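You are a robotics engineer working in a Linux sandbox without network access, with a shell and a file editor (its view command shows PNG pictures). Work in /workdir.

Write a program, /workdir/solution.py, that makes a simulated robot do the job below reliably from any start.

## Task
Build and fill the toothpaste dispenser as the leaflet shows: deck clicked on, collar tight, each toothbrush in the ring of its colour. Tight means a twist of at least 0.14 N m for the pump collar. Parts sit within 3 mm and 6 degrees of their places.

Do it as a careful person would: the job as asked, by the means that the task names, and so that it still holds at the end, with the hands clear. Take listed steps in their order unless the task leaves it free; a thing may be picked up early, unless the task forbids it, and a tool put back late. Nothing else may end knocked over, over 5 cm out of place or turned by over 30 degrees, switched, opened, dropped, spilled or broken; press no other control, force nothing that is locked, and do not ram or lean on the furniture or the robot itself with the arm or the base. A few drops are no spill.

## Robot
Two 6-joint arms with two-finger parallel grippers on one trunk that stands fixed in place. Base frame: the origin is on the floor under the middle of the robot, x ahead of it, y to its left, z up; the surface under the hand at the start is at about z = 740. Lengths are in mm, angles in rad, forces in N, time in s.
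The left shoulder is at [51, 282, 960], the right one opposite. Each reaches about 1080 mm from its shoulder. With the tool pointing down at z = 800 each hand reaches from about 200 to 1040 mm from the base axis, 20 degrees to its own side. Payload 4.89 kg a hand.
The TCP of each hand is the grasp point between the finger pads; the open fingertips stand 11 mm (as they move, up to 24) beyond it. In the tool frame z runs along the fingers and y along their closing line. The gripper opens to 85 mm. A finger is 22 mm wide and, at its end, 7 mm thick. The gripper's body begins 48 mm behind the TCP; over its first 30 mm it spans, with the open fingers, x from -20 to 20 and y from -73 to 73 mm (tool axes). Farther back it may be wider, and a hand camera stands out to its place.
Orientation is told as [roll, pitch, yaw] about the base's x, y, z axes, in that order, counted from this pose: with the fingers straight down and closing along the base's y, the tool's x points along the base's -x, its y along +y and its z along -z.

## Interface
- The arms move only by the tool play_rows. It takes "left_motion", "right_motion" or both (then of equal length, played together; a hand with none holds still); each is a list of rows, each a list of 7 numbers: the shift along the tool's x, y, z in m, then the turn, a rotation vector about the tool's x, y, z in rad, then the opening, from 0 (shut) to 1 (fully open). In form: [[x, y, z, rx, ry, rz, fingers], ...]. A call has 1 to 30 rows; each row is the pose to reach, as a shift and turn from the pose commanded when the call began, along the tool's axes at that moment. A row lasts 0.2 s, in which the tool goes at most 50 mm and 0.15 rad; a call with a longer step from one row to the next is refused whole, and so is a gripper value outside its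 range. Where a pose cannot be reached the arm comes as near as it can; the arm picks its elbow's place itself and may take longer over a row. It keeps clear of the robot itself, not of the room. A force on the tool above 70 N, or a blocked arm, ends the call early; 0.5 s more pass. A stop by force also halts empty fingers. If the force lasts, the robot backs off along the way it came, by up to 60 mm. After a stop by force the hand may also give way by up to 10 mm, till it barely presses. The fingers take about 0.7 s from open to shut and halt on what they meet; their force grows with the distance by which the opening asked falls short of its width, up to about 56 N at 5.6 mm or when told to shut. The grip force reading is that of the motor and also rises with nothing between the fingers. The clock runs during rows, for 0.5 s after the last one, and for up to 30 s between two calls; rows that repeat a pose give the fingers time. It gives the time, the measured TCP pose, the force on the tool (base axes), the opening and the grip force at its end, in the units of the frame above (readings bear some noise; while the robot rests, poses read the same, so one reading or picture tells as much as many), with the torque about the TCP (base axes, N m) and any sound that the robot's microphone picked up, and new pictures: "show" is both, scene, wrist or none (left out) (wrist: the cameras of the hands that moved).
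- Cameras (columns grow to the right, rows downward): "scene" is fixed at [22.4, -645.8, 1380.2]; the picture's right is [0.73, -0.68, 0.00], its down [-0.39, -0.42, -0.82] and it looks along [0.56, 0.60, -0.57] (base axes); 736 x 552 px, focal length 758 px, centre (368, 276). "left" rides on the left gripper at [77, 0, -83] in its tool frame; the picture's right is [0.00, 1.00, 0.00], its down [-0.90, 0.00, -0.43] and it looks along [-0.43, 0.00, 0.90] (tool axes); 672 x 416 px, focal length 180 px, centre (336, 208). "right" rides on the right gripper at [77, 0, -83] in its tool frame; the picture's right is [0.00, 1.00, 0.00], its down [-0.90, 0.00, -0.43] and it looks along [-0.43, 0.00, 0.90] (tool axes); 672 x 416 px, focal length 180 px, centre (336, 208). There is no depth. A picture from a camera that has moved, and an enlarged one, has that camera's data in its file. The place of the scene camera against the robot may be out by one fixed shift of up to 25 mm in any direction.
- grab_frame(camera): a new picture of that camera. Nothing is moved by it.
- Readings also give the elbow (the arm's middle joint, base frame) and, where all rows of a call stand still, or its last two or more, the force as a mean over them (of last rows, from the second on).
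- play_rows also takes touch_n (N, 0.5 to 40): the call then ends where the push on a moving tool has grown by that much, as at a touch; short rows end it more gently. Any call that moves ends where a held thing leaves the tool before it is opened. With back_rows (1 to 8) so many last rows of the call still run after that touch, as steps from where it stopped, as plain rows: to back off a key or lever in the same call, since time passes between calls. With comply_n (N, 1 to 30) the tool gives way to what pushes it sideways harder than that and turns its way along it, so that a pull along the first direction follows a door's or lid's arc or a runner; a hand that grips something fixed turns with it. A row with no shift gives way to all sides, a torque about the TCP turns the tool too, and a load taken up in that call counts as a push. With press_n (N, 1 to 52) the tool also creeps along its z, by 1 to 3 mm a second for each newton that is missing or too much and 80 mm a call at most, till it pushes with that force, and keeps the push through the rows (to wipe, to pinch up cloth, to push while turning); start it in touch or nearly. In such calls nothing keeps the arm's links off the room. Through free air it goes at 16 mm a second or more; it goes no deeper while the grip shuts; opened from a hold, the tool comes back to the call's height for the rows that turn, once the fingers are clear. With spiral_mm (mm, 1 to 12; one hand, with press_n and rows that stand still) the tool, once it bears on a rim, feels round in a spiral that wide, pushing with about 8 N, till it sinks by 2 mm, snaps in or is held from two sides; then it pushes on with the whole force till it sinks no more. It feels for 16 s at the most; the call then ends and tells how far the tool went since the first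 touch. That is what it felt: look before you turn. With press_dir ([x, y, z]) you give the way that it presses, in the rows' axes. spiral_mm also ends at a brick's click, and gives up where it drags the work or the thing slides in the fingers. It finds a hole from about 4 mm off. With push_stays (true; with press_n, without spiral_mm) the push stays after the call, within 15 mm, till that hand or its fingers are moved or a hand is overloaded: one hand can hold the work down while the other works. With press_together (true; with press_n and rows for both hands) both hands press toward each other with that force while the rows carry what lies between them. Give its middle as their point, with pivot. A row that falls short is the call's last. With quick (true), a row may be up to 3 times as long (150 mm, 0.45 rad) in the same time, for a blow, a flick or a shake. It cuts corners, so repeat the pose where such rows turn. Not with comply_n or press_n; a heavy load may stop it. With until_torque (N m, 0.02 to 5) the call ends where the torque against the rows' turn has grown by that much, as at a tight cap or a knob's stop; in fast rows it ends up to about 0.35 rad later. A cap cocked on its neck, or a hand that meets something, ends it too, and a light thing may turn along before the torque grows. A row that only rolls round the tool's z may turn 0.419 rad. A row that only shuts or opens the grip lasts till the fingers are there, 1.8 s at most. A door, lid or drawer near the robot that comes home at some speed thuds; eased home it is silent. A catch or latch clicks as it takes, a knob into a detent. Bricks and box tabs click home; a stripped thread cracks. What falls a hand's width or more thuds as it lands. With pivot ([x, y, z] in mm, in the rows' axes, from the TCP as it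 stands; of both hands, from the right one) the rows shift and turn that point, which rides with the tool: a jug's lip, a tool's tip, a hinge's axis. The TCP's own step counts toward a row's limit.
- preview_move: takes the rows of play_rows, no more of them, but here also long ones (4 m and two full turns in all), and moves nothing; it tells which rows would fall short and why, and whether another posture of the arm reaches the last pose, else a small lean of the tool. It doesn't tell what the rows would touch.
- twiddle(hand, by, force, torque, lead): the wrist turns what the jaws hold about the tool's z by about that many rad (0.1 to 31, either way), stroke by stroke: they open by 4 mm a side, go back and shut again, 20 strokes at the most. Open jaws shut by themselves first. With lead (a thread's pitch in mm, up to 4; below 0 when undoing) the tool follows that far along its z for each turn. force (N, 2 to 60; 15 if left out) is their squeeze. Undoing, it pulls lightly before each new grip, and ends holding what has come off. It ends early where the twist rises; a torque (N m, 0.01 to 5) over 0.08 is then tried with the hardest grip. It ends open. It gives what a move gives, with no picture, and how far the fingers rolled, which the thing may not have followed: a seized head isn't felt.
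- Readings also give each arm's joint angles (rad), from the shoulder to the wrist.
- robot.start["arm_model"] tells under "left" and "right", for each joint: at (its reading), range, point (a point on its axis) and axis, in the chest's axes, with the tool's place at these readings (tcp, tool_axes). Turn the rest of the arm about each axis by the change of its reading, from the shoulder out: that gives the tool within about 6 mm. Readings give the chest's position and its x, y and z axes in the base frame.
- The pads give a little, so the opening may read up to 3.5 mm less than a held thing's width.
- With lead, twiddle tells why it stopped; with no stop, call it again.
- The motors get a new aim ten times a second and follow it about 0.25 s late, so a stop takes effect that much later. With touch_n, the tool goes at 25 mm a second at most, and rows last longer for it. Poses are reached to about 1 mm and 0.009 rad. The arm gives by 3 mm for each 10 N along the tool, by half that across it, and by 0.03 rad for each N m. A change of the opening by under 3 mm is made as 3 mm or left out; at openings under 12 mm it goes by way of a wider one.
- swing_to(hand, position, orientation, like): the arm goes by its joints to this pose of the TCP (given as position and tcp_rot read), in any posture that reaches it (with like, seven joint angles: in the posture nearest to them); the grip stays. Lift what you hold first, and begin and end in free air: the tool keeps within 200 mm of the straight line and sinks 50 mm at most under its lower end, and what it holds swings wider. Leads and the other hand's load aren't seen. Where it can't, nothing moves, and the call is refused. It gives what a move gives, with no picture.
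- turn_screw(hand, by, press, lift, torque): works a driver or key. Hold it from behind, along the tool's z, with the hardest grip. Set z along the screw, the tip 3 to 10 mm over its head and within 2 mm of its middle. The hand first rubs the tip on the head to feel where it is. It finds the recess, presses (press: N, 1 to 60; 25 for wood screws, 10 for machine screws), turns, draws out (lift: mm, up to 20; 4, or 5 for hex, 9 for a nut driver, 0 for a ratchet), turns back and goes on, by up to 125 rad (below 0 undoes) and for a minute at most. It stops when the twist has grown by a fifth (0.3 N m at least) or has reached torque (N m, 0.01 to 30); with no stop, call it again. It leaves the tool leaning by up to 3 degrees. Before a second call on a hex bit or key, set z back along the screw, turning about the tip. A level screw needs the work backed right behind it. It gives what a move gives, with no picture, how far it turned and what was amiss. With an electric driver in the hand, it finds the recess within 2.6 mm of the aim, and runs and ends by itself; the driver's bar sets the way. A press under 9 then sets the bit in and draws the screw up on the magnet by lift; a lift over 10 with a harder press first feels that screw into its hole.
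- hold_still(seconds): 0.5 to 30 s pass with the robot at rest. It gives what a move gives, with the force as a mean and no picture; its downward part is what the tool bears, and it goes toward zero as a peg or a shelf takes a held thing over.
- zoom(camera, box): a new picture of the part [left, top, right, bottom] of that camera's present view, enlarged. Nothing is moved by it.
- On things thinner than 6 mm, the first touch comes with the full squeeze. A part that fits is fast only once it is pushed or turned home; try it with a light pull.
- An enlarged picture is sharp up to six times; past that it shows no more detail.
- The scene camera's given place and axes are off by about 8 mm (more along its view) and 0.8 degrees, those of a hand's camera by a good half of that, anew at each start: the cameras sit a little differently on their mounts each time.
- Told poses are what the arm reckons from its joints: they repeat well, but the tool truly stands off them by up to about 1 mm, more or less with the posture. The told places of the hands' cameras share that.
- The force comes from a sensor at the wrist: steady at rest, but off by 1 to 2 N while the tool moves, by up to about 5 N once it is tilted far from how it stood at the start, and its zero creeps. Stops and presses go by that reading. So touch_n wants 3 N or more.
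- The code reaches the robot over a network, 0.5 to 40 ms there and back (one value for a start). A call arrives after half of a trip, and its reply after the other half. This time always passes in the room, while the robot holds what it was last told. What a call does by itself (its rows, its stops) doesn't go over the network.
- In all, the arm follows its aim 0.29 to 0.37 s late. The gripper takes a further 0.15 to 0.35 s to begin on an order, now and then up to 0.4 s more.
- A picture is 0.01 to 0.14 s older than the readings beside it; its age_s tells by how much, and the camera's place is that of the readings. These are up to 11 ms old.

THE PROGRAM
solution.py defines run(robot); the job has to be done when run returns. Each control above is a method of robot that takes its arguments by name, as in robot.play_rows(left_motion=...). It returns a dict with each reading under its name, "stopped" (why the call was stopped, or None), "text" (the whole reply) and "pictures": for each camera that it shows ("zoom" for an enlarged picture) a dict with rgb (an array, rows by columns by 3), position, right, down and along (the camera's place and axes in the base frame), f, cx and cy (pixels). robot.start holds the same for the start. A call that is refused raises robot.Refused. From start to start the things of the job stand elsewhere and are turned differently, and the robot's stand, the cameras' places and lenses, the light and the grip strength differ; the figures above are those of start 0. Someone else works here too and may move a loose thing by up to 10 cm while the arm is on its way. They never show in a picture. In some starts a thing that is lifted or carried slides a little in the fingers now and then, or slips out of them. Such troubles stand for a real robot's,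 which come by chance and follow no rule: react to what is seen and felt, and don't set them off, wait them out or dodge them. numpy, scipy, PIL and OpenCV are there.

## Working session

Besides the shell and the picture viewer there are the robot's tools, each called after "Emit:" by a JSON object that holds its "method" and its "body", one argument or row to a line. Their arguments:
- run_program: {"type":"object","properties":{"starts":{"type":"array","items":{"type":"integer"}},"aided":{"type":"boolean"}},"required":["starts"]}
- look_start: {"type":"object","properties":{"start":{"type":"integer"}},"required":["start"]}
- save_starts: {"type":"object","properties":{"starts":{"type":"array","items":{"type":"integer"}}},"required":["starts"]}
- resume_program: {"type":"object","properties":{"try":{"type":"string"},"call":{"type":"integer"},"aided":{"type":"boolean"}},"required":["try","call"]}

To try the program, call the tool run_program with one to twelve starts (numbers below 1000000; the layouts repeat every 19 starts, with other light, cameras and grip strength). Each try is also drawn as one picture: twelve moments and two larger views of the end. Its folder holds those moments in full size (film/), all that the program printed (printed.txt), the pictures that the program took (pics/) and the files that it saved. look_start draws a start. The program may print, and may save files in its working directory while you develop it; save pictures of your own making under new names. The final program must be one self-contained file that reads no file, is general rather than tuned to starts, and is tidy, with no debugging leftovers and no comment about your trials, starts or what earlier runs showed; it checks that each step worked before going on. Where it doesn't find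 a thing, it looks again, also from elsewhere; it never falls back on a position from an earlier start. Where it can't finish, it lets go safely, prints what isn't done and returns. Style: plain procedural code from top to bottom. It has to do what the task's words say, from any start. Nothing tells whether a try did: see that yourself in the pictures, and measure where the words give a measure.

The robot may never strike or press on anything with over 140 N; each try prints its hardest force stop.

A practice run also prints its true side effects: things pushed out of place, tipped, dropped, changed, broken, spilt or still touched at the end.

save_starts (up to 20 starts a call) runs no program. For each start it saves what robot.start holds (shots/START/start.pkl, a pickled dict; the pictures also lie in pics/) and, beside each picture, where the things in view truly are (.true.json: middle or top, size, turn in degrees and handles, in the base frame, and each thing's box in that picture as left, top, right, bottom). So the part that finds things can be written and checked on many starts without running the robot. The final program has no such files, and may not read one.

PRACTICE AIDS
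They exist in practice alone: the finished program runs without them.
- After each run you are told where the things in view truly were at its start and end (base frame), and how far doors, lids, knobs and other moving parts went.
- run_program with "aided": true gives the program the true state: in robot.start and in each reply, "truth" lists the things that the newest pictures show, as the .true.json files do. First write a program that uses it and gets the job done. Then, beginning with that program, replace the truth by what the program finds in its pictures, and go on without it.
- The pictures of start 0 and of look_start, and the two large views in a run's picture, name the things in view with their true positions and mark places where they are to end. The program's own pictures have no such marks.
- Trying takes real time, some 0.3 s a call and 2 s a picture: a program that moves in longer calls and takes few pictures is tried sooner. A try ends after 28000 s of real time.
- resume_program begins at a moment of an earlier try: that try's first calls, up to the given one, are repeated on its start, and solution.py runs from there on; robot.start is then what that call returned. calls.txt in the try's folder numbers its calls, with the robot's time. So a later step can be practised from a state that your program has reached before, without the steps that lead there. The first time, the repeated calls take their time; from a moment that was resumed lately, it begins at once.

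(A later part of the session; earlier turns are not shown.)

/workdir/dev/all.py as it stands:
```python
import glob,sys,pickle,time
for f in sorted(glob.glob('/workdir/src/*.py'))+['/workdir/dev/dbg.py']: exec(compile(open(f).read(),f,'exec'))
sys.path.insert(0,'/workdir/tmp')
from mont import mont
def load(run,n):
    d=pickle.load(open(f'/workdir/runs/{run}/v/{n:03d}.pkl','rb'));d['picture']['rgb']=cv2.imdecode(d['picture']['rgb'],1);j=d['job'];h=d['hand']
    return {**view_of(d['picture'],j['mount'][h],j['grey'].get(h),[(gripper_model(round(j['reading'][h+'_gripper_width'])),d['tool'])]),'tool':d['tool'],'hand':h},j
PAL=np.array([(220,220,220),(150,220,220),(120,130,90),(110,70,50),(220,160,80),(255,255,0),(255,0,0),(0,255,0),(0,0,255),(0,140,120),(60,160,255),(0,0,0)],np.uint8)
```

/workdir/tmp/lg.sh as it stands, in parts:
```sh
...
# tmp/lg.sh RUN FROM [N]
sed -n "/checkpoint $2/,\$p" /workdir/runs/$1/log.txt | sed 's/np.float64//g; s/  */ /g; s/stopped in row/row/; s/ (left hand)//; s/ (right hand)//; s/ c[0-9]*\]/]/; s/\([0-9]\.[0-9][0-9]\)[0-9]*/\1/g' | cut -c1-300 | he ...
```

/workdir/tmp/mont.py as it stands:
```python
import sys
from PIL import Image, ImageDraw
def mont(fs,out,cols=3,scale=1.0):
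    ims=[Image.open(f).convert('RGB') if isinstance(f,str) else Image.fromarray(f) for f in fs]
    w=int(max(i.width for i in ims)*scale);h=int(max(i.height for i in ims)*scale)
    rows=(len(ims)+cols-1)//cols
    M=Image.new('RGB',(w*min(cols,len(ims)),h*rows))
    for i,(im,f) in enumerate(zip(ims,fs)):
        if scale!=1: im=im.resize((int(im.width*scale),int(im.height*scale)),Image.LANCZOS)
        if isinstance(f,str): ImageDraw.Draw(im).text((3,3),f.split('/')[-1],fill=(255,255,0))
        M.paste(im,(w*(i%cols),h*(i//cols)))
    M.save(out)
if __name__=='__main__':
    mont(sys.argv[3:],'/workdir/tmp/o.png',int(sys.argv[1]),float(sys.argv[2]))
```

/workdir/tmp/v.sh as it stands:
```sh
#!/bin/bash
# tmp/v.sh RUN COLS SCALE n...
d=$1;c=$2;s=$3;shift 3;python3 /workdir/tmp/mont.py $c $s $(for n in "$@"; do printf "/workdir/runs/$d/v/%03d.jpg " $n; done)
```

```bash
cd /workdir; cat tmp/tr.py; for s in 8 6; do sed -n '/checkpoint soap t/,/checkpoint first/p' runs/025_start$s/log.txt | sed 's/  */ /g' | cut -c1-130; done
```

```text
exec(open('/workdir/dev/all.py').read())
run,what=sys.argv[1:3];last=None
for n in range(int(sys.argv[3]),int(sys.argv[4])+1):
    try: j=pickle.load(open(f'/workdir/runs/{run}/v/{n:03d}.pkl','rb'))['job']
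    except Exception: continue
    for t in j['reading'].get('truth',[]):
        if what in t['name'] and t['name'] in _NAMES:
            k=_NAMES[t['name']];T=j['poses'].get(k,np.eye(4));print(n,round(j['reading']['t']),t['centre'],t['yaw'],t['tilt'],'| belief',apply(T,MODELS[k]['middle']),six(T)[3:])
[827s c133] ## checkpoint soap t 826.8
[827s c133] === transfer soap right 0.2 74 [ -0. -0. 30.85 180. 0. 90. ] soap holder
[835s c134] fit#101 soap [0.54 0.54] d [0.41 0.06 0. ] [0. 0. 0.55]
[843s c135] fit#102 soap [0.51 0.57] d [ 0.35 -0.22 0. ] [ 0. 0. -0.05]
[846s c135] gripped soap 52.0 53.8 [0.7 0.4 1.6]
[849s c135] fit#103 soap [0.45 0.46] d [ 0.57 -0.56 0.02] [-0.02 0. 0.39]
[857s c136] fit#104 deck [0.41] d [ 0.05 -0.02 0. ] [ 0. 0. -0.03]
[857s c137] fit#105 soap holder [0.53] d [-0.55 0.13 -0.03] [-0. -0.05 0.05]
[857s c138] fit#106 soap [0.41 0.45] d [ 0.59 -0.46 0.04] [ 0.06 0.03 -0.4 ]
[857s c138] insert soap [-0. 0.] left 29.68 off [ 1.67 -1.81 29.68]
[868s c138] fit#107 deck [0.38] d [0.05 0.21 0. ] [0. 0. 0.1]
[868s c139] fit#108 soap holder [0.49] d [ 0.21 0.1 -0.03] [ 0. -0.03 0.16]
[868s c140] fit#109 soap [0.53 0.54] d [-0.22 0.03 0.03] [-0.04 -0.12 0.09]
[868s c140] insert soap [ 0. -0.] left 4.95 off [ 0.11 -0.34 4.95]
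[875s c141] fit#110 deck [0.43] d [ 0.06 -0.11 0. ] [ 0. 0. -0.05]
[875s c141] fit#111 soap holder [0.62] d [-0.3 -0.61 -0.06] [-0.01 0.09 -0.15]
[875s c141] fit#112 soap [0.24 0.71] d [-2.79 -1.45 1.71] [-0.22 0.26 0.41]
[875s c141] placed soap 3.1752702733735374 0.6161105937516281
[884s c142] fit#113 deck [0.57] d [-0.7 -0.46 0. ] [ 0. 0. -0.1]
[884s c143] fit#114 soap holder [0.59] d [ 0.03 -0.22 -0.04] [0.12 0.02 0.05]
[884s c143] fit#115 soap [0.26 0.52] d [-1.7 -0.33 1.91] [ 0.97 1.52 -0.04]
[884s c143] placed soap 2.606924951157905 1.7296176220798376
[884s c143] ## checkpoint first beaker t 883.9
[1045s c158] ## checkpoint soap t 1045.4
[1045s c158] === transfer soap right 0.1 74 [ -0. -0. 30.85 180. 0. 90. ] soap holder
[1052s c159] fit#111 soap [0. 0.] d [-0.14 0.08 0. ] [ 0. 0. -0.01]
[1063s c161] identify soap 0.47 [ 549.1 -226.09 740. 0. 0. 72.64]
[1063s c161] === transfer soap right 0.1 74 [ -0. -0. 30.85 180. 0. 90. ] soap holder
[1068s c161] fit#115 soap [0.74 0.75] d [ 0.56 -0.25 0. ] [ 0. 0. -0.07]
[1076s c162] fit#116 soap [0.62 0.62] d [-0.03 -0.08 0. ] [ 0. 0. -0.01]
[1078s c162] gripped soap 52.0 43.7 [-0.3 0.5 0.5]
[1081s c163] fit#117 soap [0.51 0.53] d [-0.29 0.13 0.09] [-0.06 -0.06 0.13]
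[1086s c164] fit#118 deck [0.5] d [ 0.07 -0.12 0. ] [0. 0. 0.01]
[1086s c164] fit#119 soap holder [0.59] d [ 0.06 -0.38 -0.01] [-0.01 -0.03 0.12]
[1086s c165] fit#120 soap [0.37 0.45] d [-0.03 -0.18 0.79] [ 1.17 4.58 -0.14]
[1086s c165] insert soap [-0. 0.] left 31.14 off [-0.13 -0.01 31.14]
[1097s c166] fit#121 deck [0.47] d [-0.06 0.23 0. ] [0. 0. 0.02]
[1097s c166] fit#122 soap holder [0.46] d [0.23 0.2 0.03] [ 0. -0.01 -0.04]
[1097s c167] fit#123 soap [0.42 0.53] d [ 0.34 0.1 -0.41] [-1.48 -5.03 0.04]
[1097s c167] insert soap [ 0. -0.] left 4.45 off [ 0.74 -0.79 4.45]
[1105s c168] fit#124 deck [0.52] d [-0.02 0.1 0. ] [0. 0. 0.]
[1105s c168] fit#125 soap holder [0.62] d [-0.28 -0.08 -0.06] [0.06 0.17 0.07]
[1105s c169] fit#126 soap [0.59 0.69] d [ 0.16 -0.71 1.42] [ 0.52 1. -0.89]
[1105s c169] placed soap 1.659557627080828 1.3441887038749838
[1105s c169] ## checkpoint first beaker t 1104.7
```

```bash
cd /workdir; export OMP_NUM_THREADS=1; python3 tmp/tr.py 025_start8 amber 108 116 | awk 'NR%3==1'; grep -h -B1 "placed soap [0-9]" runs/02[25]*/log.txt | grep fit | sed 's/  */ /g' | cut -c1-100; python3 - <<'E'
import json
for t in json.load(open('/workdir/shots/0/pics/000_left.true.json'))['things']:
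    if 'soap' in t['name']: print(t)
E
tmp/v.sh 025_start8 3 0.9 109 112 115
```

```text
108 868 [596.0, -151.0, 828.0] 99.0 0 | belief [ 597.09 -150.13  827.86] [ 0.17  0.1  98.76]
111 875 [593.0, -152.0, 824.0] 99.0 0 | belief [ 596.8  -149.88  822.94] [-0.08  0.01 99.07]
114 884 [593.0, -152.0, 824.0] 99.0 0 | belief [ 595.79 -150.9   822.88] [ 0.01  0.01 98.83]
[966s c134] fit#119 soap [0.56 0.58] d [1.12 0.01 0.06] [ 0.01 -0.01 -0.01]
[966s c131] fit#118 soap [0.53 0.65] d [0.24 0.43 2.26] [-0.13 0.39 0.43]
[919s c130] fit#115 soap [0.4 0.53] d [-4.76 2.96 12.58] [2.46 5.2 0.69]
[967s c130] fit#114 soap [0.48 0.61] d [0.23 0.66 1.25] [ 0.15 0.76 -0.23]
[902s c124] fit#113 soap [0.52 0.75] d [-0.25 1.57 1.59] [-0.12 0.32 -0.03]
[784s c131] fit#105 soap [0.59 0.57] d [-0.23 0.62 0.21] [-0.12 0.02 0.6 ]
[894s c150] fit#114 soap [0.49 0.6 ] d [-0.22 0.78 1.56] [ 0.1 1.3 -0.9]
[1105s c169] fit#126 soap [0.59 0.69] d [ 0.16 -0.71 1.42] [ 0.52 1. -0.89]
[875s c141] fit#112 soap [0.24 0.71] d [-2.79 -1.45 1.71] [-0.22 0.26 0.41]
[884s c143] fit#115 soap [0.26 0.52] d [-1.7 -0.33 1.91] [ 0.97 1.52 -0.04]
[916s c147] fit#122 soap [0.44 0.65] d [ 1.12 -0.08 1.74] [-0.48 -0.07 2.49]
{'name': 'soap holder', 'centre': [467.0, -319.0, 748.0], 'size': [62.0, 50.0, 16.0], 'yaw': 86.0, 'tilt': 0, 'foot_top_z': [740.0, 756.0]}
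{'name': 'amber soap', 'centre': [509.0, -231.0, 752.0], 'size': [52.0, 38.0, 24.0], 'yaw': 131.0, 'tilt': 0, 'foot_top_z': [740.0, 764.0], 'box': [3, 71, 53, 114]}
```

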